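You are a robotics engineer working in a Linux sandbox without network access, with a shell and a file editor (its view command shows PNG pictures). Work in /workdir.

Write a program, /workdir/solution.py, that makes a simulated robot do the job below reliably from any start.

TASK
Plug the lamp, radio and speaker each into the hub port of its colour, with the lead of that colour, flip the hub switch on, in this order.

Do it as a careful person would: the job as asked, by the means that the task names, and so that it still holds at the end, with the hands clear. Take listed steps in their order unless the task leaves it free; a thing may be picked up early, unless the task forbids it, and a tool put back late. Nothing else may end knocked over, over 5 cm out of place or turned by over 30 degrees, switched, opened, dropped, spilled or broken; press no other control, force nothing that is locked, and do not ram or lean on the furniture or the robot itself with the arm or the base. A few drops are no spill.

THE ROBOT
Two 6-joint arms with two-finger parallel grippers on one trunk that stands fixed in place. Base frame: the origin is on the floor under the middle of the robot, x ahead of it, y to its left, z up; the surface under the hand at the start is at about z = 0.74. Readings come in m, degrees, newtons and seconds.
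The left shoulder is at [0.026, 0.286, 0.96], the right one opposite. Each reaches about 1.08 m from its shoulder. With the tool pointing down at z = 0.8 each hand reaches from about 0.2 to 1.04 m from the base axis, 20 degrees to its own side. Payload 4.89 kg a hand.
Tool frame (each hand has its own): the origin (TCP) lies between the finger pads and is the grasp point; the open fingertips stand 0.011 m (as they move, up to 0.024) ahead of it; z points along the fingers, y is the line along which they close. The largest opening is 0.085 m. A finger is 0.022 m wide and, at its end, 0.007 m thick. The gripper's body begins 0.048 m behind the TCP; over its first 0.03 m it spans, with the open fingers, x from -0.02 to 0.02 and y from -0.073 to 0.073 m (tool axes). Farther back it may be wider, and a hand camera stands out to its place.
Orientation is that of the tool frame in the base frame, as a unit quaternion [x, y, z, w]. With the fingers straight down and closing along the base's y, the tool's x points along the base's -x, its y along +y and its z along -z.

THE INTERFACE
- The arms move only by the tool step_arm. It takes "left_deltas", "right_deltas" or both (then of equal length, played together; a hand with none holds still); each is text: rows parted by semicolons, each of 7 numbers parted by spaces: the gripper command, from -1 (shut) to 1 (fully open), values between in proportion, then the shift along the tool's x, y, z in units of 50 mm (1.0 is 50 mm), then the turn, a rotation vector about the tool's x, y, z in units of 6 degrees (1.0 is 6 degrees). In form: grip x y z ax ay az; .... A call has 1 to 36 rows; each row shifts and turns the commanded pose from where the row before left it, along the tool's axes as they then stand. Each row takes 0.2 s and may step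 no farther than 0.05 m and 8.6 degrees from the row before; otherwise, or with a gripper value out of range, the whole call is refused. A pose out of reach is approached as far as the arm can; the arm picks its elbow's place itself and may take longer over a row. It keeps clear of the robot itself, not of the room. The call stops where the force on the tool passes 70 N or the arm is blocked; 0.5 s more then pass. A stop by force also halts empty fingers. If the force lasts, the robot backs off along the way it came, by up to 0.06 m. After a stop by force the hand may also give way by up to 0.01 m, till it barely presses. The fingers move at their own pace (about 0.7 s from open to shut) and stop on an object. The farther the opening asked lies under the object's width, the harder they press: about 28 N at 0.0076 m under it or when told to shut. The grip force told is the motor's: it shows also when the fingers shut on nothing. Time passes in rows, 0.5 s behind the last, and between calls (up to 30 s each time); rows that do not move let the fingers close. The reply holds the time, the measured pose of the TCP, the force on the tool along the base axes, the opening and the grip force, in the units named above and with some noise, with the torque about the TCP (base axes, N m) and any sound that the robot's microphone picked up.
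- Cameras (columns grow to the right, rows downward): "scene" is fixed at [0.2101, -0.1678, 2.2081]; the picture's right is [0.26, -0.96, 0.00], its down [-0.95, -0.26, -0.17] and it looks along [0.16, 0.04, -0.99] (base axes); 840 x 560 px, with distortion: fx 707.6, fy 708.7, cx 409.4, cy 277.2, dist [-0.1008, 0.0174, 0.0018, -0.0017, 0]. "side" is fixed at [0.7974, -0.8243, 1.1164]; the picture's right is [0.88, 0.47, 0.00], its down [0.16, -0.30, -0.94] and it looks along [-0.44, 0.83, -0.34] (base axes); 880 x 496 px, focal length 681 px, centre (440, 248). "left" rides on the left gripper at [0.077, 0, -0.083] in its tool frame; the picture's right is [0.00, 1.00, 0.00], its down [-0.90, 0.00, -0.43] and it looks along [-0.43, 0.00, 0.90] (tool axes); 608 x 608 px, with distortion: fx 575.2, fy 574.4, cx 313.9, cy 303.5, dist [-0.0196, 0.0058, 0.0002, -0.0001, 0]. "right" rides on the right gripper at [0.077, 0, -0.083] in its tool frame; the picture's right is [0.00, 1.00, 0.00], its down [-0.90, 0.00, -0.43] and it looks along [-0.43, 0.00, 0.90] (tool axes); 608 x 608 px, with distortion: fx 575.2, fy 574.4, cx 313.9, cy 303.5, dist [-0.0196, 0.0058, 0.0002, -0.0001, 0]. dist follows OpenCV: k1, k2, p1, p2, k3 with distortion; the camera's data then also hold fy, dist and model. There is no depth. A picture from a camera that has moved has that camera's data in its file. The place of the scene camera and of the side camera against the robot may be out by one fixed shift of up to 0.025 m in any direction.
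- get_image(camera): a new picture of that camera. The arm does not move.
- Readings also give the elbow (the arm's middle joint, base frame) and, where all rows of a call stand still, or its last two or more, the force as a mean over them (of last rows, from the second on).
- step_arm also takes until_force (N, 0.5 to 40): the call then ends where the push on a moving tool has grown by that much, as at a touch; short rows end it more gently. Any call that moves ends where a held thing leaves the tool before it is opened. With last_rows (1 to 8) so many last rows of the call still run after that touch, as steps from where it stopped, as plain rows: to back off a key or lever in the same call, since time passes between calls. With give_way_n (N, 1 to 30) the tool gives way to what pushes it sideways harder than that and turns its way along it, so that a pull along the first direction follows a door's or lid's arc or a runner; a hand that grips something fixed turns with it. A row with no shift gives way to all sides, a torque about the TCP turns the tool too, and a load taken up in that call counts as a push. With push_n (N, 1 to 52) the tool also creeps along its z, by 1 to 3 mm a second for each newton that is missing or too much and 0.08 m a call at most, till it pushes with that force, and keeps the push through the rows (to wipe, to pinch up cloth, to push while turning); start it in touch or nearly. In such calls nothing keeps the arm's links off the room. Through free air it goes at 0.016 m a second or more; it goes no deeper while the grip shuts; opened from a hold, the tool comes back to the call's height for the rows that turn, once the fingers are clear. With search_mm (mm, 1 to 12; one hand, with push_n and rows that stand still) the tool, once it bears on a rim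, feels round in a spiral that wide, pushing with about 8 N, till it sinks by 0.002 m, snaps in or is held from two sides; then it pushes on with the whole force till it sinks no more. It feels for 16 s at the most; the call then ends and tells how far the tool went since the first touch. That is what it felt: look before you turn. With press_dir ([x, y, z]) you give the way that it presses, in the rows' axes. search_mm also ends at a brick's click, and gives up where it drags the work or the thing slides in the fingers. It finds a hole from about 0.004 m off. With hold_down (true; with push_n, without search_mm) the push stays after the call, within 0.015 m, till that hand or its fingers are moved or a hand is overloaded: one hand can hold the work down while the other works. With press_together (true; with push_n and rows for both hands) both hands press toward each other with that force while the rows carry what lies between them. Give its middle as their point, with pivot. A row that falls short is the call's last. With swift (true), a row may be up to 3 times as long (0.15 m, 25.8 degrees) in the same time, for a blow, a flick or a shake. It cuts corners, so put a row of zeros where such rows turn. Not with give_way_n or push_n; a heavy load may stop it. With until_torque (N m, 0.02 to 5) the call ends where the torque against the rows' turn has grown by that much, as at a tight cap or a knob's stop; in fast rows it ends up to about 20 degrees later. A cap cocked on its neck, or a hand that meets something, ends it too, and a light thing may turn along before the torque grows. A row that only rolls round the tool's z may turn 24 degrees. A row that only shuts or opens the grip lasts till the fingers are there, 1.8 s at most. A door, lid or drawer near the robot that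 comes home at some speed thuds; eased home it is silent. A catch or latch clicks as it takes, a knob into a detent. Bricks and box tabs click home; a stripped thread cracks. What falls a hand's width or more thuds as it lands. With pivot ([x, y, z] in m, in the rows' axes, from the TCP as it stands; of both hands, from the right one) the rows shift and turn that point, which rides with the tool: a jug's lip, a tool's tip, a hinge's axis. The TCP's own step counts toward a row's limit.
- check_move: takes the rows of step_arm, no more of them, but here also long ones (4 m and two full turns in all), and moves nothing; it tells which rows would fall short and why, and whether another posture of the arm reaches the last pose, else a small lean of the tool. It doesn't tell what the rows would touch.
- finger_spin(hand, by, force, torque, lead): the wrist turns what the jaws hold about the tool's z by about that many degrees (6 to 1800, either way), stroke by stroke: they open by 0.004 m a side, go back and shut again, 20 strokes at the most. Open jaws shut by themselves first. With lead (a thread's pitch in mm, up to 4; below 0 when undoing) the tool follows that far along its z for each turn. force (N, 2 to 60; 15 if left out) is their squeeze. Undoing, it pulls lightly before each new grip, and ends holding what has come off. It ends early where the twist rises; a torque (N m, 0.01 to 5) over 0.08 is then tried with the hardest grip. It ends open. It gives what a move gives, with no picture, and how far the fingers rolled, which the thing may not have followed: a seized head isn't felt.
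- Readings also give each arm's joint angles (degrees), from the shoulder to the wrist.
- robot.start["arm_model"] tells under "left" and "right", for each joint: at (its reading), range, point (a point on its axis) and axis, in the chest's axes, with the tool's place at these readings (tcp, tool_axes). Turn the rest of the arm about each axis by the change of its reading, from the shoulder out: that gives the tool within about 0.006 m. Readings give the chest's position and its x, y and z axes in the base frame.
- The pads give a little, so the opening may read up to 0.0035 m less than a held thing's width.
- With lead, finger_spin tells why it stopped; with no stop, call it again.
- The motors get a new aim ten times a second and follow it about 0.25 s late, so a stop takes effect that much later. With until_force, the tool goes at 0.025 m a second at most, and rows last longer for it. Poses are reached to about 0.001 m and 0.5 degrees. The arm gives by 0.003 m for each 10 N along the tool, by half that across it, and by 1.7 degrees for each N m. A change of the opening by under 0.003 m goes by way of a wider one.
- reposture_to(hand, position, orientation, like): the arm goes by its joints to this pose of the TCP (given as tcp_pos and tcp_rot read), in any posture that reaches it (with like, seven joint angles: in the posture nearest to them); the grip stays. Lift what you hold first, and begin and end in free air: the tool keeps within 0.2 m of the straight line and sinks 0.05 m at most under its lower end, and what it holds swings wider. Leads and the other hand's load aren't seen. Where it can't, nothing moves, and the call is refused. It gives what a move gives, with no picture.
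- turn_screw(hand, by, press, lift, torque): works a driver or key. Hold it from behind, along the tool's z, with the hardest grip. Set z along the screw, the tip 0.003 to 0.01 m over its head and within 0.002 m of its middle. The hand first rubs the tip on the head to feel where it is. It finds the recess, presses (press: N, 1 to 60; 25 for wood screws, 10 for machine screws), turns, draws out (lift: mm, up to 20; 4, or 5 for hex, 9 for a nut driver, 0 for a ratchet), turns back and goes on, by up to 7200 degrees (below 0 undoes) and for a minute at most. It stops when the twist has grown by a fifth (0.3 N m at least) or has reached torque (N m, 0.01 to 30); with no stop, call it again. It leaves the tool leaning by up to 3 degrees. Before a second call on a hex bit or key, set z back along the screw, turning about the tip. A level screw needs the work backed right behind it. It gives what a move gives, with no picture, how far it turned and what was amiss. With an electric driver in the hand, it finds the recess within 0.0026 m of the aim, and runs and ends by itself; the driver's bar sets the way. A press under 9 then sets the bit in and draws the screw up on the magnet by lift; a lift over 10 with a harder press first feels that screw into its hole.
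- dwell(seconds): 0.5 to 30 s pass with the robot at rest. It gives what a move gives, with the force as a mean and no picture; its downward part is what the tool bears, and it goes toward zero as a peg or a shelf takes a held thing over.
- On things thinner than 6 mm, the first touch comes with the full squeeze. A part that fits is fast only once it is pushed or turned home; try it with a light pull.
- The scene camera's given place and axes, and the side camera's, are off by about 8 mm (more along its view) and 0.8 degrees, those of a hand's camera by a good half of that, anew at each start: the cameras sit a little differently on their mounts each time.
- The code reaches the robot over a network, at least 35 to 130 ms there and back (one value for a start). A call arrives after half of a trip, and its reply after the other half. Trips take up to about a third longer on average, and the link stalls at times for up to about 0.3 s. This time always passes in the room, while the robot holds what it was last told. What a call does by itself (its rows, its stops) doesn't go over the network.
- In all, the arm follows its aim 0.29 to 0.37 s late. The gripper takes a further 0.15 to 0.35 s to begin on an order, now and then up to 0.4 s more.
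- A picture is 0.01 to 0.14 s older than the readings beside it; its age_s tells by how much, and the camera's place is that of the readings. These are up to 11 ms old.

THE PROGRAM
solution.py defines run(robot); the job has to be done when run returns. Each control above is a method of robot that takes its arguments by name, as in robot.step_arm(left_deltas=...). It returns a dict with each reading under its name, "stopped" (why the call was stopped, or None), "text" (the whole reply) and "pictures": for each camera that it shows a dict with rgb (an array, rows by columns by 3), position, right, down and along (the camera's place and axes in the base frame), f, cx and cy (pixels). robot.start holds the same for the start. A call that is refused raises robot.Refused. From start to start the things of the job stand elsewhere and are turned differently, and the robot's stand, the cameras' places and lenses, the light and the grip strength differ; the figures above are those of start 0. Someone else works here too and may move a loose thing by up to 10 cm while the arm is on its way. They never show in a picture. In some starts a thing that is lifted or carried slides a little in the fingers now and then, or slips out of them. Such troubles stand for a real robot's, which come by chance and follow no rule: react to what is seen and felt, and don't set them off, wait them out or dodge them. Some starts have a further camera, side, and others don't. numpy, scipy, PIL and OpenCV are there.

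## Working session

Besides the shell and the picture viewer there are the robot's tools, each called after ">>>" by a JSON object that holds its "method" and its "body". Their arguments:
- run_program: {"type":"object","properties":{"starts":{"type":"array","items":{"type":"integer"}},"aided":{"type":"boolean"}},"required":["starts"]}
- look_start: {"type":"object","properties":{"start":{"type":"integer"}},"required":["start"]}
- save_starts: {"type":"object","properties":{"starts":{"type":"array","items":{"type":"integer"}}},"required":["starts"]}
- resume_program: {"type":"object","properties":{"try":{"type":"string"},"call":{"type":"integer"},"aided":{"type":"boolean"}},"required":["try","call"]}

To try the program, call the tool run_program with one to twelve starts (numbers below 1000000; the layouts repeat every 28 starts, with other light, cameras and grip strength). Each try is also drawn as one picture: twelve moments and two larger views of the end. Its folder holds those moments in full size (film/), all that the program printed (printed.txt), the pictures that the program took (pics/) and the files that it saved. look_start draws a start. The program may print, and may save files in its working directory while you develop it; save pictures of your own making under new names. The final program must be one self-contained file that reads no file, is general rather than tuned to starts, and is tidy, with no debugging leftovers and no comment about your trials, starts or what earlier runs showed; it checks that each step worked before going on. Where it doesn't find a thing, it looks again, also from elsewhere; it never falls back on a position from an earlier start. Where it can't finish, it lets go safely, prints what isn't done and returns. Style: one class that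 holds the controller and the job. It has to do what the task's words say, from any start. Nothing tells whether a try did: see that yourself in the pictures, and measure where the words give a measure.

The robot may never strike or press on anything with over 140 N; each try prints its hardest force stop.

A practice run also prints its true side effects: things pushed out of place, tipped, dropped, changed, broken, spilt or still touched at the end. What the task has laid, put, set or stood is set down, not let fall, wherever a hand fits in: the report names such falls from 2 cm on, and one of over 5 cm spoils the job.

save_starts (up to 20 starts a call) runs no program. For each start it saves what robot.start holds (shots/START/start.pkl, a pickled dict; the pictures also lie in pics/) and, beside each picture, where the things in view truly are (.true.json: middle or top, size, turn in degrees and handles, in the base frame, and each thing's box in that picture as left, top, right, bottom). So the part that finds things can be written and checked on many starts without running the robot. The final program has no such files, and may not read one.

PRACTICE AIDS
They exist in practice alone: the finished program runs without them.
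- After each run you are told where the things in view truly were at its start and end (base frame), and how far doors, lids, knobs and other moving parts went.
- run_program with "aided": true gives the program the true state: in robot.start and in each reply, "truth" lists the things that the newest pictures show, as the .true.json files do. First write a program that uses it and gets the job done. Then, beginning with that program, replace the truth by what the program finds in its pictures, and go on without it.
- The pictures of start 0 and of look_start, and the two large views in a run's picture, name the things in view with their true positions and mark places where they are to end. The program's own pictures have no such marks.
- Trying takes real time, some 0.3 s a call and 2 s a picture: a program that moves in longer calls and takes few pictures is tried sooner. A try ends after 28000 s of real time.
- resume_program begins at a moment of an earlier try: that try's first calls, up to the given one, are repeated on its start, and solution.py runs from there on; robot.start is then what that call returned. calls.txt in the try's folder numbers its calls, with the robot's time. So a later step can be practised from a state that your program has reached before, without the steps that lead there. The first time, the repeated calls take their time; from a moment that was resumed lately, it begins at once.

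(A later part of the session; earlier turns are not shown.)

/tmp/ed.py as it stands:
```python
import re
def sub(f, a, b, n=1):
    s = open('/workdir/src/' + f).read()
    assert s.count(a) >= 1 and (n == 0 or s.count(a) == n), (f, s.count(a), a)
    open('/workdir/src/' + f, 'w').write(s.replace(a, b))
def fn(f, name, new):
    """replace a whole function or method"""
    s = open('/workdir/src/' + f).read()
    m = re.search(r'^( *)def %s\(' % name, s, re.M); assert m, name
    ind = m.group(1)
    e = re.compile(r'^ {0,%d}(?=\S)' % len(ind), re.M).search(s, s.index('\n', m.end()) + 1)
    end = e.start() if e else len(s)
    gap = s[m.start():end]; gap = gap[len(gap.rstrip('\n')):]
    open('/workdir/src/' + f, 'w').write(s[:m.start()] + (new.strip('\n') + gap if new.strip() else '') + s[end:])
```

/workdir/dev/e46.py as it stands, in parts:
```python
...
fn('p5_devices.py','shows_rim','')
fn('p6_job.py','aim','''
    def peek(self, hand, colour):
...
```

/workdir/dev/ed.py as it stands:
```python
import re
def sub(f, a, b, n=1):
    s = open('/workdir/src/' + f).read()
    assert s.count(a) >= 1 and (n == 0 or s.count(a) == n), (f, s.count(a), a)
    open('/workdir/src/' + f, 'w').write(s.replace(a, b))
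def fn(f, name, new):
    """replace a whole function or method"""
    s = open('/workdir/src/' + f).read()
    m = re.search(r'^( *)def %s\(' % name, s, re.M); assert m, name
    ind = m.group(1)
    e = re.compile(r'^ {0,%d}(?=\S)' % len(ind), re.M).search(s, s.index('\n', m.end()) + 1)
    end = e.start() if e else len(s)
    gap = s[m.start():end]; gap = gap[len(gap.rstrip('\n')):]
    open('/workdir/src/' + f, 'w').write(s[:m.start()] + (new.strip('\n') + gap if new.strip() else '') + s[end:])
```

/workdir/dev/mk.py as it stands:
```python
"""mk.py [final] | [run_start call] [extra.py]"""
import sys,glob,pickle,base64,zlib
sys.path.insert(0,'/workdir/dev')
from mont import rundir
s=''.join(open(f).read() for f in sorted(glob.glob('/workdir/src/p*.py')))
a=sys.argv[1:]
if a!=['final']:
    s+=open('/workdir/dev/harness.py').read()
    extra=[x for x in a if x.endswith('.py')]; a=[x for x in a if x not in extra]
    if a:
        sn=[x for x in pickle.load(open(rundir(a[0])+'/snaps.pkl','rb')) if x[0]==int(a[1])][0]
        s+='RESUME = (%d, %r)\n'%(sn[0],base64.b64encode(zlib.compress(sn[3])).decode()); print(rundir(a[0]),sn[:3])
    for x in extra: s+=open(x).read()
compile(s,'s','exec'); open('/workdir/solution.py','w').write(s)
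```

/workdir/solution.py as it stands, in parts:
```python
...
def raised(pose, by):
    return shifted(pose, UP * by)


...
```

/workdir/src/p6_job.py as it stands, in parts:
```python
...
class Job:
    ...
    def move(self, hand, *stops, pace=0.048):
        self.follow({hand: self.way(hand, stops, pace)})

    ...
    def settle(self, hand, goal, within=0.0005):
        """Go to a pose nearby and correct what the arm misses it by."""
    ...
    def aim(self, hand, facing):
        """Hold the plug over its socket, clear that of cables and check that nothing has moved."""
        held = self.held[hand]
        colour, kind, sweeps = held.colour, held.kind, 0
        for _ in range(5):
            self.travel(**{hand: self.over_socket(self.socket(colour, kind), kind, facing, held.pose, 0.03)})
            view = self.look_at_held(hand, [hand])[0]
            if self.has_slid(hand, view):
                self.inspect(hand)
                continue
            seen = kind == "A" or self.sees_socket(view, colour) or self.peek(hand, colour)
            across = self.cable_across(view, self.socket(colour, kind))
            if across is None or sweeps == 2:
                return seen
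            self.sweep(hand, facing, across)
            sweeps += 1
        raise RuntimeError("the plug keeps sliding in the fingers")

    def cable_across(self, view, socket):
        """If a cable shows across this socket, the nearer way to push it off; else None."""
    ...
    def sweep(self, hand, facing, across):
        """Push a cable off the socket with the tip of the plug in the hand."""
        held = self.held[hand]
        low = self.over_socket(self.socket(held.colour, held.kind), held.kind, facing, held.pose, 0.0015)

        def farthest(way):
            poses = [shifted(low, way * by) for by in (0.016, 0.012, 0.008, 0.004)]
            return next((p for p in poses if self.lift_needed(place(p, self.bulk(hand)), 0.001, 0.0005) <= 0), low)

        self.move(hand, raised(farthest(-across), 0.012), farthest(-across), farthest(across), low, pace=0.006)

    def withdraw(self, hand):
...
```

View /workdir/v/a.png

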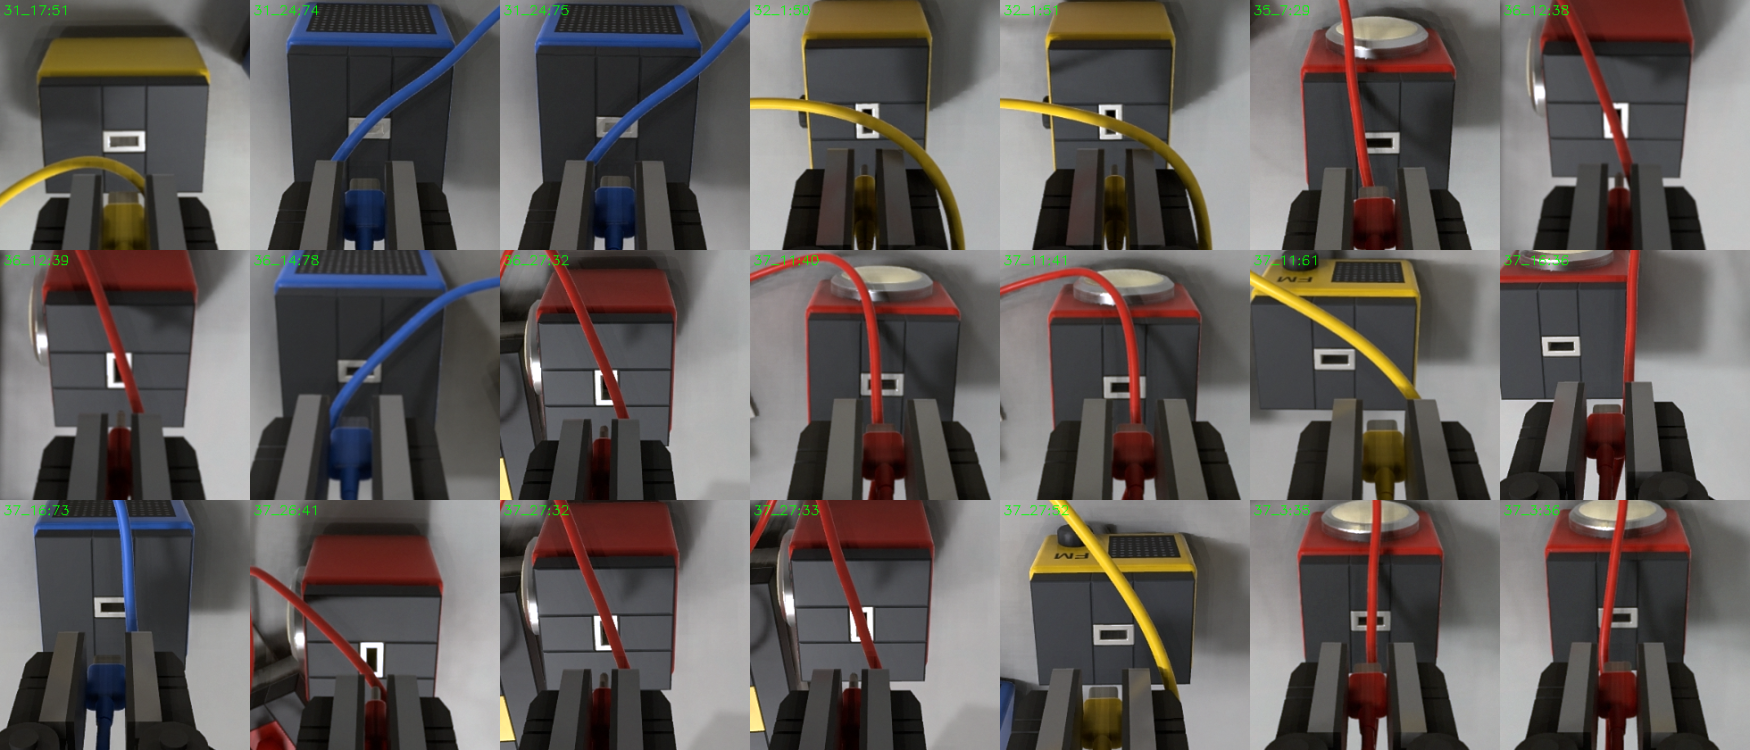

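```bash
cd /workdir/dev; cp -r ../src src_v4; python3 - <<'E'
from ed import *
sub('p6_job.py','''        """Hold the plug over its socket, clear that of cables and check that nothing has moved."""
''','''        """Hold the plug over its socket, clear that of cables and check that nothing has moved.

        Over a device the plug stays low after a sweep: if its tip had caught, it would lift the device.
        """
''')
sub('p6_job.py','''            self.sweep(hand, facing, across)
            sweeps += 1
''','''            self.sweep(hand, facing, across)
            if kind == "C" and seen:
                return True
            sweeps += 1
''')
sub('p6_job.py','''        self.move(hand, raised(farthest(-across), 0.012), farthest(-across), farthest(across), low, pace=0.006)
''','''        self.settle(hand, raised(farthest(-across), 0.012), 0.0007)
        self.move(hand, farthest(-across), farthest(across), low, pace=0.006)
''')
E
cd ..; python3 dev/mk.py final; python3 dev/lint.py; tail -5 solution.py
```

```text
unused []
lines 2054 long []
            print("not done: the hub is not switched on")


def run(robot):
    Job(robot).run()
```

>>> {"method": "run_program", "body": {"starts": [123,139,112,113,114,115,116,117,118,119]}}

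```text
start 123: the program ran to its end; ended at 681 s after 396 calls; force stops 0; side effects: none; picture: runs/038_start123/film.png
truly, at the start (base frame, m): short red lead middle [0.677, 0.006, 0.742]; red lead usb-a plug middle [0.709, 0.2, 0.744], turned 171.0 degrees; red lead usb-c plug middle [0.646, -0.183, 0.743], turned -9.0 degrees; short yellow lead middle [0.651, 0.136, 0.742]; yellow lead usb-a plug middle [0.662, 0.332, 0.744], turned 177.0 degrees; yellow lead usb-c plug middle [0.64, -0.056, 0.743], turned -3.0 degrees; short blue lead middle [0.567, 0.103, 0.742]; blue lead usb-a plug middle [0.6, 0.296, 0.744], turned 170.0 degrees; blue lead usb-c plug middle [0.534, -0.086, 0.743], turned -10.0 degrees; hub switch middle [0.745, 0.09, 0.772], turned to -12.0 degrees (shut -12.0, open 12.0); green cell middle [0.613, -0.26, 0.761], turned -90.0 degrees; green cell middle [0.658, -0.26, 0.761], turned 90.0 degrees; green cell middle [0.703, -0.26, 0.761], turned 90.0 degrees; cell rest middle [0.68, -0.26, 0.75], turned -90.0 degrees; red lamp middle [0.734, 0.324, 0.77], turned -110.0 degrees; green cell middle [0.748, -0.26, 0.761], turned -90.0 degrees
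truly, at the end (base frame, m): short red lead middle [0.714, 0.254, 0.799]; red lead usb-a plug middle [0.745, 0.21, 0.777], turned -90.0 degrees; red lead usb-c plug middle [0.737, 0.323, 0.808], turned -108.0 degrees; short yellow lead middle [0.793, 0.109, 0.796]; yellow lead usb-a plug middle [0.745, 0.17, 0.777], turned -89.0 degrees; yellow lead usb-c plug middle [0.86, 0.089, 0.8], turned -111.0 degrees; short blue lead middle [0.777, 0.032, 0.787]; blue lead usb-a plug middle [0.745, 0.13, 0.777], turned -90.0 degrees; blue lead usb-c plug middle [0.849, -0.004, 0.805], turned -114.0 degrees; hub switch middle [0.745, 0.09, 0.772], turned to 12.0 degrees (shut -12.0, open 12.0); battery case middle [0.645, -0.47, 0.751], turned -90.0 degrees; green cell middle [0.613, -0.26, 0.761], turned -90.0 degrees; green cell middle [0.658, -0.26, 0.761], turned 90.0 degrees; red lamp middle [0.734, 0.324, 0.77], turned -110.0 degrees; cell rest middle [0.68, -0.26, 0.75], turned -90.0 degrees
truly, parts that move: hub switch turns from -12 (shut) to 12 (open) degrees: -12 at the start, -12 to 12 on the way, 12 at the end
red USB-C plug: the plug is not seen in the fingers

start 139: the program ran to its end; ended at 594 s after 343 calls; force stops 0; side effects: none; picture: runs/038_start139/film.png
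truly, at the start (base frame, m): short red lead middle [0.662, -0.107, 0.742]; red lead usb-a plug middle [0.642, 0.088, 0.744], turned -174.0 degrees; red lead usb-c plug middle [0.681, -0.298, 0.743], turned 6.0 degrees; short yellow lead middle [0.59, -0.049, 0.742]; yellow lead usb-a plug middle [0.586, 0.146, 0.744], turned -179.0 degrees; yellow lead usb-c plug middle [0.595, -0.241, 0.743], turned 1.0 degrees; short blue lead middle [0.483, -0.018, 0.742]; blue lead usb-a plug middle [0.424, 0.168, 0.744], turned -162.0 degrees; blue lead usb-c plug middle [0.541, -0.202, 0.743], turned 18.0 degrees; hub switch middle [0.695, -0.06, 0.772], turned to -12.0 degrees (shut -12.0, open 12.0); green cell middle [0.563, -0.41, 0.761], turned -90.0 degrees; green cell middle [0.608, -0.41, 0.761], turned 90.0 degrees; green cell middle [0.653, -0.41, 0.761], turned 90.0 degrees; cell rest middle [0.63, -0.41, 0.75], turned -90.0 degrees; green cell middle [0.698, -0.41, 0.761], turned -90.0 degrees; red lamp middle [0.751, 0.081, 0.77], turned -94.0 degrees
truly, at the end (base frame, m): short red lead middle [0.725, 0.09, 0.788]; red lead usb-a plug middle [0.695, 0.06, 0.777], turned -91.0 degrees; red lead usb-c plug middle [0.754, 0.081, 0.808], turned -95.0 degrees; short yellow lead middle [0.72, -0.067, 0.792]; yellow lead usb-a plug middle [0.695, 0.02, 0.777], turned -91.0 degrees; yellow lead usb-c plug middle [0.778, -0.107, 0.8], turned -104.0 degrees; short blue lead middle [0.769, -0.131, 0.803]; blue lead usb-a plug middle [0.695, -0.02, 0.777], turned -92.0 degrees; blue lead usb-c plug middle [0.829, -0.202, 0.805], turned 67.0 degrees; hub switch middle [0.695, -0.06, 0.772], turned to 12.0 degrees (shut -12.0, open 12.0); green cell middle [0.563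, -0.41, 0.761], turned -90.0 degrees; green cell middle [0.608, -0.41, 0.761], turned 90.0 degrees; cell rest middle [0.63, -0.41, 0.75], turned -90.0 degrees; green cell middle [0.653, -0.41, 0.761], turned 90.0 degrees; battery case middle [0.595, -0.62, 0.751], turned -90.0 degrees; green cell middle [0.698, -0.41, 0.761], turned -90.0 degrees
truly, parts that move: hub switch turns from -12 (shut) to 12 (open) degrees: -12 at the start, -12 to 12 on the way, 12 at the end
blue USB-C plug: a move was stopped: stopped in row 2 (left hand): the held thing left the tool; the commanded pose is now the measured one

start 112: the program ran to its end; ended at 671 s after 376 calls; force stops 0; side effects: none; picture: runs/038_start112/film.png
truly, at the start (base frame, m): short red lead middle [0.514, -0.132, 0.742]; red lead usb-a plug middle [0.509, 0.063, 0.744], turned -179.0 degrees; red lead usb-c plug middle [0.518, -0.324, 0.743], turned 1.0 degrees; short yellow lead middle [0.61, -0.125, 0.742]; yellow lead usb-a plug middle [0.58, 0.069, 0.744], turned -171.0 degrees; yellow lead usb-c plug middle [0.64, -0.314, 0.743], turned 9.0 degrees; short blue lead middle [0.448, 0.008, 0.742]; blue lead usb-a plug middle [0.48, 0.201, 0.744], turned 171.0 degrees; blue lead usb-c plug middle [0.417, -0.181, 0.743], turned -9.0 degrees; hub switch middle [0.645, -0.06, 0.772], turned to -12.0 degrees (shut -12.0, open 12.0); red lamp middle [0.636, 0.179, 0.77], turned -100.0 degrees; green cell middle [0.513, -0.41, 0.761], turned -90.0 degrees; green cell middle [0.558, -0.41, 0.761], turned 90.0 degrees; green cell middle [0.603, -0.41, 0.761], turned 90.0 degrees; cell rest middle [0.58, -0.41, 0.75], turned -90.0 degrees; green cell middle [0.648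, -0.41, 0.761], turned -90.0 degrees
truly, at the end (base frame, m): short red lead middle [0.621, 0.113, 0.787]; red lead usb-a plug middle [0.645, 0.06, 0.777], turned -90.0 degrees; red lead usb-c plug middle [0.639, 0.178, 0.808], turned -100.0 degrees; short yellow lead middle [0.703, -0.043, 0.803]; yellow lead usb-a plug middle [0.645, 0.02, 0.777], turned -91.0 degrees; yellow lead usb-c plug middle [0.753, -0.05, 0.799], turned 121.0 degrees; short blue lead middle [0.679, -0.13, 0.787]; blue lead usb-a plug middle [0.645, -0.02, 0.777], turned -90.0 degrees; blue lead usb-c plug middle [0.729, -0.183, 0.805], turned -82.0 degrees; hub switch middle [0.645, -0.06, 0.772], turned to 12.0 degrees (shut -12.0, open 12.0); green cell middle [0.513, -0.41, 0.761], turned -90.0 degrees; green cell middle [0.558, -0.41, 0.761], turned 90.0 degrees; green cell middle [0.603, -0.41, 0.761], turned 90.0 degrees; cell rest middle [0.58, -0.41, 0.75], turned -90.0 degrees; battery case middle [0.545, -0.62, 0.751], turned -90.0 degrees; green cell middle [0.648, -0.41, 0.761], turned -90.0 degrees
truly, parts that move: hub switch turns from -12 (shut) to 12 (open) degrees: -12 at the start, -12 to 12 on the way, 12 at the end
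red USB-A plug: a move was stopped: stopped in row 7 (left hand): the held thing left the tool; the commanded pose is now the measured one
red USB-A plug: a move was stopped: stopped in row 7 (left hand): the held thing left the tool; the commanded pose is now the measured one

start 113: the program ran to its end; ended at 583 s after 322 calls; force stops 0; side effects: none; picture: runs/038_start113/film.png
truly, at the start (base frame, m): short red lead middle [0.496, -0.051, 0.742]; red lead usb-a plug middle [0.535, 0.14, 0.744], turned 168.0 degrees; red lead usb-c plug middle [0.458, -0.24, 0.743], turned -11.0 degrees; short yellow lead middle [0.573, -0.129, 0.742]; yellow lead usb-a plug middle [0.565, 0.067, 0.744], turned -177.0 degrees; yellow lead usb-c plug middle [0.582, -0.321, 0.743], turned 3.0 degrees; short blue lead middle [0.459, -0.115, 0.742]; blue lead usb-a plug middle [0.474, 0.08, 0.744], turned 176.0 degrees; blue lead usb-c plug middle [0.444, -0.307, 0.743], turned -3.0 degrees; hub switch middle [0.645, -0.11, 0.772], turned to -12.0 degrees (shut -12.0, open 12.0); green cell middle [0.648, -0.46, 0.761], turned -90.0 degrees; green cell middle [0.603, -0.46, 0.761], turned 90.0 degrees; red lamp middle [0.712, 0.015, 0.77], turned -106.0 degrees; blue speaker middle [0.666, -0.293, 0.769], turned -67.0 degrees; green cell middle [0.558, -0.46, 0.761], turned 90.0 degrees; cell rest middle [0.58, -0.46, 0.75], turned -90.0 degrees
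truly, at the end (base frame, m): short red lead middle [0.658, 0.027, 0.79]; red lead usb-a plug middle [0.645, 0.01, 0.777], turned -91.0 degrees; red lead usb-c plug middle [0.714, 0.014, 0.808], turned -107.0 degrees; short yellow lead middle [0.716, -0.07, 0.796]; yellow lead usb-a plug middle [0.645, -0.03, 0.777], turned -90.0 degrees; yellow lead usb-c plug middle [0.778, -0.084, 0.799], turned -62.0 degrees; short blue lead middle [0.666, -0.187, 0.785]; blue lead usb-a plug middle [0.645, -0.07, 0.777], turned -91.0 degrees; blue lead usb-c plug middle [0.666, -0.292, 0.805], turned -68.0 degrees; hub switch middle [0.645, -0.11, 0.772], turned to 12.0 degrees (shut -12.0, open 12.0); green cell middle [0.513, -0.46, 0.761], turned -90.0 degrees; green cell middle [0.558, -0.46, 0.761], turned 90.0 degrees; green cell middle [0.603, -0.46, 0.761], turned 90.0 degrees; cell rest middle [0.58, -0.46, 0.75], turned -90.0 degrees; green cell middle [0.648, -0.46, 0.761], turned -90.0 degrees; battery case middle [0.545, -0.67, 0.751], turned -90.0 degrees
truly, parts that move: hub switch turns from -12 (shut) to 12 (open) degrees: -12 at the start, -12 to 12 on the way, 12 at the end

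start 114: the program ran to its end; ended at 612 s after 333 calls; force stops 0; side effects: none; picture: runs/038_start114/film.png
truly, at the start (base frame, m): short red lead middle [0.685, -0.07, 0.743]; red lead usb-a plug middle [0.711, 0.118, 0.744], turned 170.0 degrees; red lead usb-c plug middle [0.601, -0.23, 0.744], turned -41.0 degrees; short yellow lead middle [0.656, -0.073, 0.742]; yellow lead usb-a plug middle [0.638, 0.122, 0.744], turned -174.0 degrees; yellow lead usb-c plug middle [0.675, -0.264, 0.743], turned 5.0 degrees; short blue lead middle [0.594, -0.099, 0.742]; blue lead usb-a plug middle [0.603, 0.097, 0.744], turned 177.0 degrees; blue lead usb-c plug middle [0.585, -0.291, 0.743], turned -2.0 degrees; hub switch middle [0.745, -0.11, 0.772], turned to -12.0 degrees (shut -12.0, open 12.0); green cell middle [0.613, -0.46, 0.761], turned -90.0 degrees; green cell middle [0.658, -0.46, 0.761], turned 90.0 degrees; green cell middle [0.703, -0.46, 0.761], turned 90.0 degrees; blue speaker middle [0.769, -0.307, 0.769], turned -127.0 degrees; cell rest middle [0.68, -0.46, 0.75], turned -90.0 degrees; yellow radio middle [0.75, -0.217, 0.766], turned -78.0 degrees
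truly, at the end (base frame, m): short red lead middle [0.769, 0.031, 0.787]; red lead usb-a plug middle [0.745, 0.01, 0.777], turned -90.0 degrees; red lead usb-c plug middle [0.847, 0.035, 0.808], turned 122.0 degrees; short yellow lead middle [0.733, -0.14, 0.785]; yellow lead usb-a plug middle [0.745, -0.03, 0.777], turned -89.0 degrees; yellow lead usb-c plug middle [0.753, -0.217, 0.799], turned -78.0 degrees; short blue lead middle [0.758, -0.179, 0.796]; blue lead usb-a plug middle [0.745, -0.07, 0.777], turned -89.0 degrees; blue lead usb-c plug middle [0.769, -0.307, 0.805], turned 53.0 degrees; hub switch middle [0.745, -0.11, 0.772], turned to 12.0 degrees (shut -12.0, open 12.0); green cell middle [0.613, -0.46, 0.761], turned -90.0 degrees; green cell middle [0.658, -0.46, 0.761], turned 90.0 degrees; cell rest middle [0.68, -0.46, 0.75], turned -90.0 degrees; green cell middle [0.703, -0.46, 0.761], turned 90.0 degrees; battery case middle [0.645, -0.67, 0.751], turned -90.0 degrees; green cell middle [0.748, -0.46, 0.761], turned -90.0 degrees
truly, parts that move: hub switch turns from -12 (shut) to 12 (open) degrees: -12 at the start, -12 to 12 on the way, 12 at the end

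start 115: the program ran to its end; ended at 542 s after 332 calls; force stops 0; side effects: none; picture: runs/038_start115/film.png
truly, at the start (base frame, m): short red lead middle [0.559, -0.135, 0.742]; red lead usb-a plug middle [0.596, 0.057, 0.744], turned 171.0 degrees; red lead usb-c plug middle [0.525, -0.324, 0.743], turned -10.0 degrees; short yellow lead middle [0.582, -0.029, 0.742]; yellow lead usb-a plug middle [0.573, 0.167, 0.744], turned -177.0 degrees; yellow lead usb-c plug middle [0.59, -0.22, 0.743], turned 3.0 degrees; short blue lead middle [0.496, 0.002, 0.742]; blue lead usb-a plug middle [0.532, 0.194, 0.744], turned 169.0 degrees; blue lead usb-c plug middle [0.461, -0.187, 0.743], turned -11.0 degrees; hub switch middle [0.645, -0.06, 0.772], turned to -12.0 degrees (shut -12.0, open 12.0); red lamp middle [0.708, 0.133, 0.77], turned -96.0 degrees; green cell middle [0.603, -0.41, 0.761], turned 90.0 degrees; green cell middle [0.648, -0.41, 0.761], turned -90.0 degrees; green cell middle [0.558, -0.41, 0.761], turned 90.0 degrees; green cell middle [0.513, -0.41, 0.761], turned -90.0 degrees; cell rest middle [0.58, -0.41, 0.75], turned -90.0 degrees
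truly, at the end (base frame, m): short red lead middle [0.654, 0.107, 0.787]; red lead usb-a plug middle [0.645, 0.06, 0.777], turned -90.0 degrees; red lead usb-c plug middle [0.711, 0.133, 0.808], turned -96.0 degrees; short yellow lead middle [0.615, -0.078, 0.787]; yellow lead usb-a plug middle [0.645, 0.02, 0.777], turned -90.0 degrees; yellow lead usb-c plug middle [0.618, -0.154, 0.8], turned -96.0 degrees; short blue lead middle [0.677, -0.098, 0.788]; blue lead usb-a plug middle [0.645, -0.02, 0.777], turned -90.0 degrees; blue lead usb-c plug middle [0.729, -0.13, 0.806], turned -80.0 degrees; hub switch middle [0.645, -0.06, 0.772], turned to 12.0 degrees (shut -12.0, open 12.0); green cell middle [0.513, -0.41, 0.761], turned -90.0 degrees; green cell middle [0.558, -0.41, 0.761], turned 90.0 degrees; green cell middle [0.603, -0.41, 0.761], turned 90.0 degrees; cell rest middle [0.58, -0.41, 0.75], turned -90.0 degrees; battery case middle [0.545, -0.62, 0.751], turned -90.0 degrees; green cell middle [0.648, -0.41, 0.761], turned -90.0 degrees
truly, parts that move: hub switch turns from -12 (shut) to 12 (open) degrees: -12 at the start, -12 to 12 on the way, 12 at the end

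start 116: the program ran to its end; ended at 575 s after 353 calls; force stops 0; side effects: none; picture: runs/038_start116/film.png
truly, at the start (base frame, m): short red lead middle [0.673, 0.044, 0.743]; red lead usb-a plug middle [0.724, 0.232, 0.744], turned 165.0 degrees; red lead usb-c plug middle [0.623, -0.141, 0.743], turned -12.0 degrees; short yellow lead middle [0.664, 0.026, 0.744]; yellow lead usb-a plug middle [0.653, 0.22, 0.744], turned -175.0 degrees; yellow lead usb-c plug middle [0.698, -0.162, 0.743], turned 11.0 degrees; short blue lead middle [0.666, -0.033, 0.742]; blue lead usb-a plug middle [0.702, 0.152, 0.747], turned -175.0 degrees; blue lead usb-c plug middle [0.619, -0.217, 0.743], turned -12.0 degrees; hub switch middle [0.745, -0.01, 0.772], turned to -12.0 degrees (shut -12.0, open 12.0); green cell middle [0.613, -0.36, 0.761], turned -90.0 degrees; green cell middle [0.658, -0.36, 0.761], turned 90.0 degrees; green cell middle [0.703, -0.36, 0.761], turned 90.0 degrees; cell rest middle [0.68, -0.36, 0.75], turned -90.0 degrees; green cell middle [0.748, -0.36, 0.761], turned -90.0 degrees; red lamp middle [0.831, 0.113, 0.77], turned -97.0 degrees
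truly, at the end (base frame, m): short red lead middle [0.77, 0.128, 0.798]; red lead usb-a plug middle [0.745, 0.11, 0.777], turned -90.0 degrees; red lead usb-c plug middle [0.834, 0.113, 0.808], turned -96.0 degrees; short yellow lead middle [0.77, -0.028, 0.787]; yellow lead usb-a plug middle [0.745, 0.07, 0.777], turned -91.0 degrees; yellow lead usb-c plug middle [0.838, -0.065, 0.8], turned 85.0 degrees; short blue lead middle [0.79, -0.089, 0.792]; blue lead usb-a plug middle [0.745, 0.03, 0.777], turned -90.0 degrees; blue lead usb-c plug middle [0.839, -0.177, 0.805], turned 86.0 degrees; hub switch middle [0.745, -0.01, 0.772], turned to 12.0 degrees (shut -12.0, open 12.0); green cell middle [0.613, -0.36, 0.761], turned -90.0 degrees; green cell middle [0.658, -0.36, 0.761], turned 90.0 degrees; battery case middle [0.645, -0.57, 0.751], turned -90.0 degrees; cell rest middle [0.68, -0.36, 0.75], turned -90.0 degrees; green cell middle [0.703, -0.36, 0.761], turned 90.0 degrees; green cell middle [0.748, -0.36, 0.761], turned -90.0 degrees
truly, parts that move: hub switch turns from -12 (shut) to 12 (open) degrees: -12 at the start, -12 to 12 on the way, 12 at the end

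start 117: the program ran to its end; ended at 632 s after 352 calls; force stops 0; side effects: none; picture: runs/038_start117/film.png
truly, at the start (base frame, m): short red lead middle [0.559, -0.022, 0.742]; red lead usb-a plug middle [0.548, 0.171, 0.744], turned 178.0 degrees; red lead usb-c plug middle [0.566, -0.213, 0.743], turned 3.0 degrees; short yellow lead middle [0.559, 0.089, 0.743]; yellow lead usb-a plug middle [0.591, 0.278, 0.744], turned 173.0 degrees; yellow lead usb-c plug middle [0.49, -0.086, 0.743], turned -25.0 degrees; short blue lead middle [0.591, 0.032, 0.742]; blue lead usb-a plug middle [0.609, 0.227, 0.744], turned 175.0 degrees; blue lead usb-c plug middle [0.574, -0.159, 0.743], turned -5.0 degrees; hub switch middle [0.645, 0.04, 0.772], turned to -12.0 degrees (shut -12.0, open 12.0); red lamp middle [0.727, 0.21, 0.77], turned -81.0 degrees; yellow radio middle [0.65, -0.066, 0.766], turned -107.0 degrees; green cell middle [0.558, -0.31, 0.761], turned 90.0 degrees; green cell middle [0.513, -0.31, 0.761], turned -90.0 degrees; green cell middle [0.603, -0.31, 0.761], turned 90.0 degrees; green cell middle [0.648, -0.31, 0.761], turned -90.0 degrees
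truly, at the end (base frame, m): short red lead middle [0.657, 0.197, 0.787]; red lead usb-a plug middle [0.645, 0.16, 0.777], turned -91.0 degrees; red lead usb-c plug middle [0.73, 0.211, 0.807], turned 99.0 degrees; short yellow lead middle [0.633, 0.013, 0.788]; yellow lead usb-a plug middle [0.645, 0.12, 0.777], turned -91.0 degrees; yellow lead usb-c plug middle [0.653, -0.066, 0.8], turned -106.0 degrees; short blue lead middle [0.696, 0.0, 0.79]; blue lead usb-a plug middle [0.645, 0.08, 0.777], turned -90.0 degrees; blue lead usb-c plug middle [0.764, -0.023, 0.806], turned -70.0 degrees; hub switch middle [0.645, 0.04, 0.772], turned to 12.0 degrees (shut -12.0, open 12.0); battery case middle [0.545, -0.52, 0.751], turned -90.0 degrees; green cell middle [0.513, -0.31, 0.761], turned -90.0 degrees; green cell middle [0.558, -0.31, 0.761], turned 90.0 degrees; green cell middle [0.603, -0.31, 0.761], turned 90.0 degrees; cell rest middle [0.58, -0.31, 0.75], turned -90.0 degrees; orange case lid middle [0.67, -0.52, 0.748], turned -90.0 degrees
truly, parts that move: hub switch turns from -12 (shut) to 12 (open) degrees: -12 at the start, -12 to 12 on the way, 12 at the end

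start 118: the program ran to its end; ended at 507 s after 307 calls; force stops 0; side effects: none; picture: runs/038_start118/film.png
truly, at the start (base frame, m): short red lead middle [0.644, -0.064, 0.742]; red lead usb-a plug middle [0.641, 0.131, 0.744], turned -179.0 degrees; red lead usb-c plug middle [0.647, -0.257, 0.743], turned 1.0 degrees; short yellow lead middle [0.616, 0.057, 0.743]; yellow lead usb-a plug middle [0.562, 0.245, 0.744], turned -165.0 degrees; yellow lead usb-c plug middle [0.675, -0.126, 0.743], turned 18.0 degrees; short blue lead middle [0.549, -0.074, 0.742]; blue lead usb-a plug middle [0.495, 0.114, 0.744], turned -164.0 degrees; blue lead usb-c plug middle [0.601, -0.258, 0.743], turned 16.0 degrees; hub switch middle [0.695, -0.01, 0.772], turned to -12.0 degrees (shut -12.0, open 12.0); green cell middle [0.653, -0.36, 0.761], turned 90.0 degrees; green cell middle [0.698, -0.36, 0.761], turned -90.0 degrees; green cell middle [0.608, -0.36, 0.761], turned 90.0 degrees; cell rest middle [0.63, -0.36, 0.75], turned -90.0 degrees; green cell middle [0.563, -0.36, 0.761], turned -90.0 degrees; orange case lid middle [0.72, -0.57, 0.748], turned -90.0 degrees
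truly, at the end (base frame, m): short red lead middle [0.707, 0.152, 0.787]; red lead usb-a plug middle [0.695, 0.11, 0.777], turned -90.0 degrees; red lead usb-c plug middle [0.765, 0.176, 0.807], turned -113.0 degrees; short yellow lead middle [0.745, -0.003, 0.792]; yellow lead usb-a plug middle [0.695, 0.07, 0.777], turned -90.0 degrees; yellow lead usb-c plug middle [0.829, -0.034, 0.8], turned -71.0 degrees; short blue lead middle [0.742, -0.063, 0.791]; blue lead usb-a plug middle [0.695, 0.03, 0.777], turned -90.0 degrees; blue lead usb-c plug middle [0.802, -0.121, 0.806], turned 91.0 degrees; hub switch middle [0.695, -0.01, 0.772], turned to 12.0 degrees (shut -12.0, open 12.0); green cell middle [0.563, -0.36, 0.761], turned -90.0 degrees; green cell middle [0.608, -0.36, 0.761], turned 90.0 degrees; battery case middle [0.595, -0.57, 0.751], turned -90.0 degrees; cell rest middle [0.63, -0.36, 0.75], turned -90.0 degrees; green cell middle [0.653, -0.36, 0.761], turned 90.0 degrees; green cell middle [0.698, -0.36, 0.761], turned -90.0 degrees
truly, parts that move: hub switch turns from -12 (shut) to 12 (open) degrees: -12 at the start, -12 to 12 on the way, 12 at the end

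start 119: the program ran to its end; ended at 655 s after 379 calls; force stops 0; side effects: none; picture: runs/038_start119/film.png
truly, at the start (base frame, m): short red lead middle [0.577, -0.08, 0.742]; red lead usb-a plug middle [0.585, 0.115, 0.744], turned 177.0 degrees; red lead usb-c plug middle [0.569, -0.272, 0.743], turned -2.0 degrees; short yellow lead middle [0.581, 0.052, 0.742]; yellow lead usb-a plug middle [0.552, 0.245, 0.744], turned -171.0 degrees; yellow lead usb-c plug middle [0.61, -0.138, 0.743], turned 9.0 degrees; short blue lead middle [0.456, -0.073, 0.742]; blue lead usb-a plug middle [0.399, 0.114, 0.744], turned -163.0 degrees; blue lead usb-c plug middle [0.512, -0.257, 0.743], turned 17.0 degrees; hub switch middle [0.645, -0.01, 0.772], turned to -12.0 degrees (shut -12.0, open 12.0); green cell middle [0.603, -0.36, 0.761], turned 90.0 degrees; green cell middle [0.558, -0.36, 0.761], turned 90.0 degrees; red lamp middle [0.714, 0.171, 0.77], turned -118.0 degrees; green cell middle [0.648, -0.36, 0.761], turned -90.0 degrees; green cell middle [0.513, -0.36, 0.761], turned -90.0 degrees; cell rest middle [0.58, -0.36, 0.75], turned -90.0 degrees
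truly, at the end (base frame, m): short red lead middle [0.663, 0.153, 0.793]; red lead usb-a plug middle [0.645, 0.11, 0.777], turned -91.0 degrees; red lead usb-c plug middle [0.717, 0.17, 0.808], turned -118.0 degrees; short yellow lead middle [0.681, -0.015, 0.789]; yellow lead usb-a plug middle [0.645, 0.07, 0.777], turned -90.0 degrees; yellow lead usb-c plug middle [0.772, -0.036, 0.799], turned 56.0 degrees; short blue lead middle [0.701, -0.073, 0.79]; blue lead usb-a plug middle [0.645, 0.03, 0.777], turned -90.0 degrees; blue lead usb-c plug middle [0.763, -0.13, 0.805], turned -102.0 degrees; hub switch middle [0.645, -0.01, 0.772], turned to 12.0 degrees (shut -12.0, open 12.0); green cell middle [0.513, -0.36, 0.761], turned -90.0 degrees; green cell middle [0.558, -0.36, 0.761], turned 90.0 degrees; battery case middle [0.545, -0.57, 0.751], turned -90.0 degrees; green cell middle [0.603, -0.36, 0.761], turned 90.0 degrees; cell rest middle [0.58, -0.36, 0.75], turned -90.0 degrees; green cell middle [0.648, -0.36, 0.761], turned -90.0 degrees
truly, parts that move: hub switch turns from -12 (shut) to 12 (open) degrees: -12 at the start, -12 to 12 on the way, 12 at the end
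red USB-C plug: the plug is not seen in the fingers
```

```bash
cd /workdir; cp solution.py dev/final_038.py; rm -rf dev/src_v5; cp -r src dev/src_v5; ls runs/038_start123 runs/038_start123/film; python3 -c "
from PIL import Image
print(Image.open('runs/038_start123/film.png').size)"; cat runs/038_*/printed.txt | cut -c1-150
```

```text
runs/038_start123:
calls.txt
film
film.png
pics
printed.txt
solution.py

runs/038_start123/film:
00_0s.png
01_26s.png
02_62s.png
03_95s.png
04_126s.png
05_166s.png
06_222s.png
07_279s.png
08_349s.png
09_433s.png
10_567s.png
11_681s.png
(1280, 1000)
red USB-A plug: a move was stopped: stopped in row 7 (left hand): the held thing left the tool; the commanded pose is now the measured one
red USB-A plug: a move was stopped: stopped in row 7 (left hand): the held thing left the tool; the commanded pose is now the measured one
red USB-C plug: the plug is not seen in the fingers
red USB-C plug: the plug is not seen in the fingers
blue USB-C plug: a move was stopped: stopped in row 2 (left hand): the held thing left the tool; the commanded pose is now the measured one
```

View /workdir/runs/038_start112/film.png

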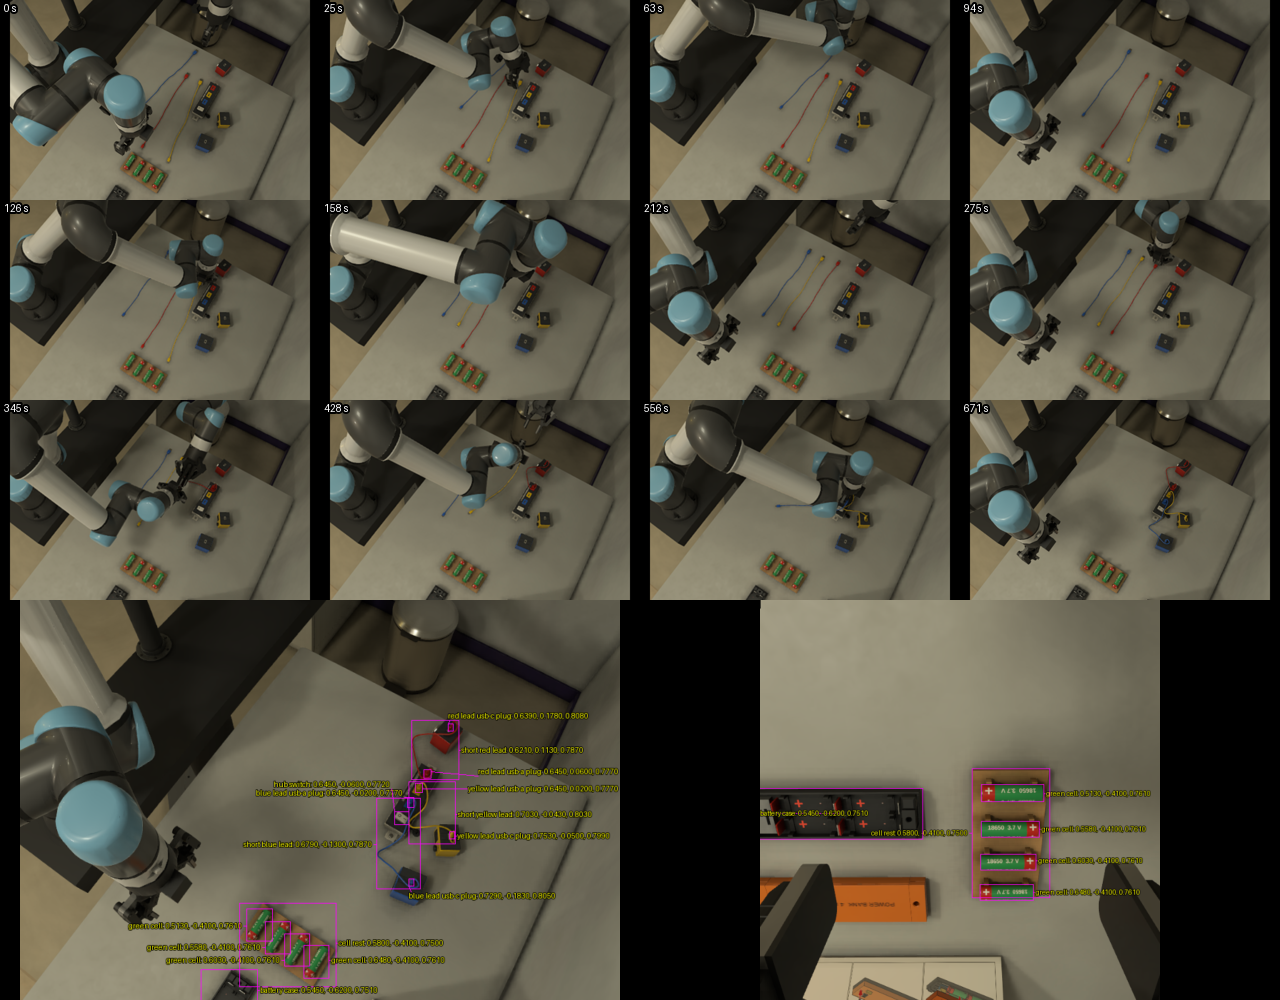

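```bash
cd /workdir; cat > dev/ends.py <<'E'
import sys,glob,cv2,numpy as np
ims=[]
for d in sorted(glob.glob('/workdir/runs/%03d_start*'%int(sys.argv[1]))):
    im=cv2.imread(sorted(glob.glob(d+'/film/*.png'))[-1]); h,w=im.shape[:2]
    hsv=cv2.cvtColor(im,cv2.COLOR_BGR2HSV)
    m=(abs(hsv[...,0].astype(int)-23)<5)&(hsv[...,1]>170)&(hsv[...,2]>50)
    y,x=np.median(np.argwhere(m),0).astype(int) if m.any() else (h//2,w//2)
    r=int(h*0.3); y=min(max(y,r),h-r); x=min(max(x,r),w-r)
    c=cv2.resize(im[y-r:y+r,x-r:x+r],(380,380),interpolation=cv2.INTER_CUBIC)
    c=np.clip(c*(150/np.median(c)),0,255).astype(np.uint8)
    cv2.putText(c,d.split('start')[1],(4,20),0,0.7,(0,255,0),2); ims.append(c)
n=5 if len(ims)<=10 else 4
while len(ims)%n: ims.append(ims[0]*0)
cv2.imwrite('/workdir/v/e.png',np.vstack([np.hstack(ims[i:i+n]) for i in range(0,len(ims),n)])); print(h,w)
E
python3 dev/ends.py 38
```

```text
400 640
```

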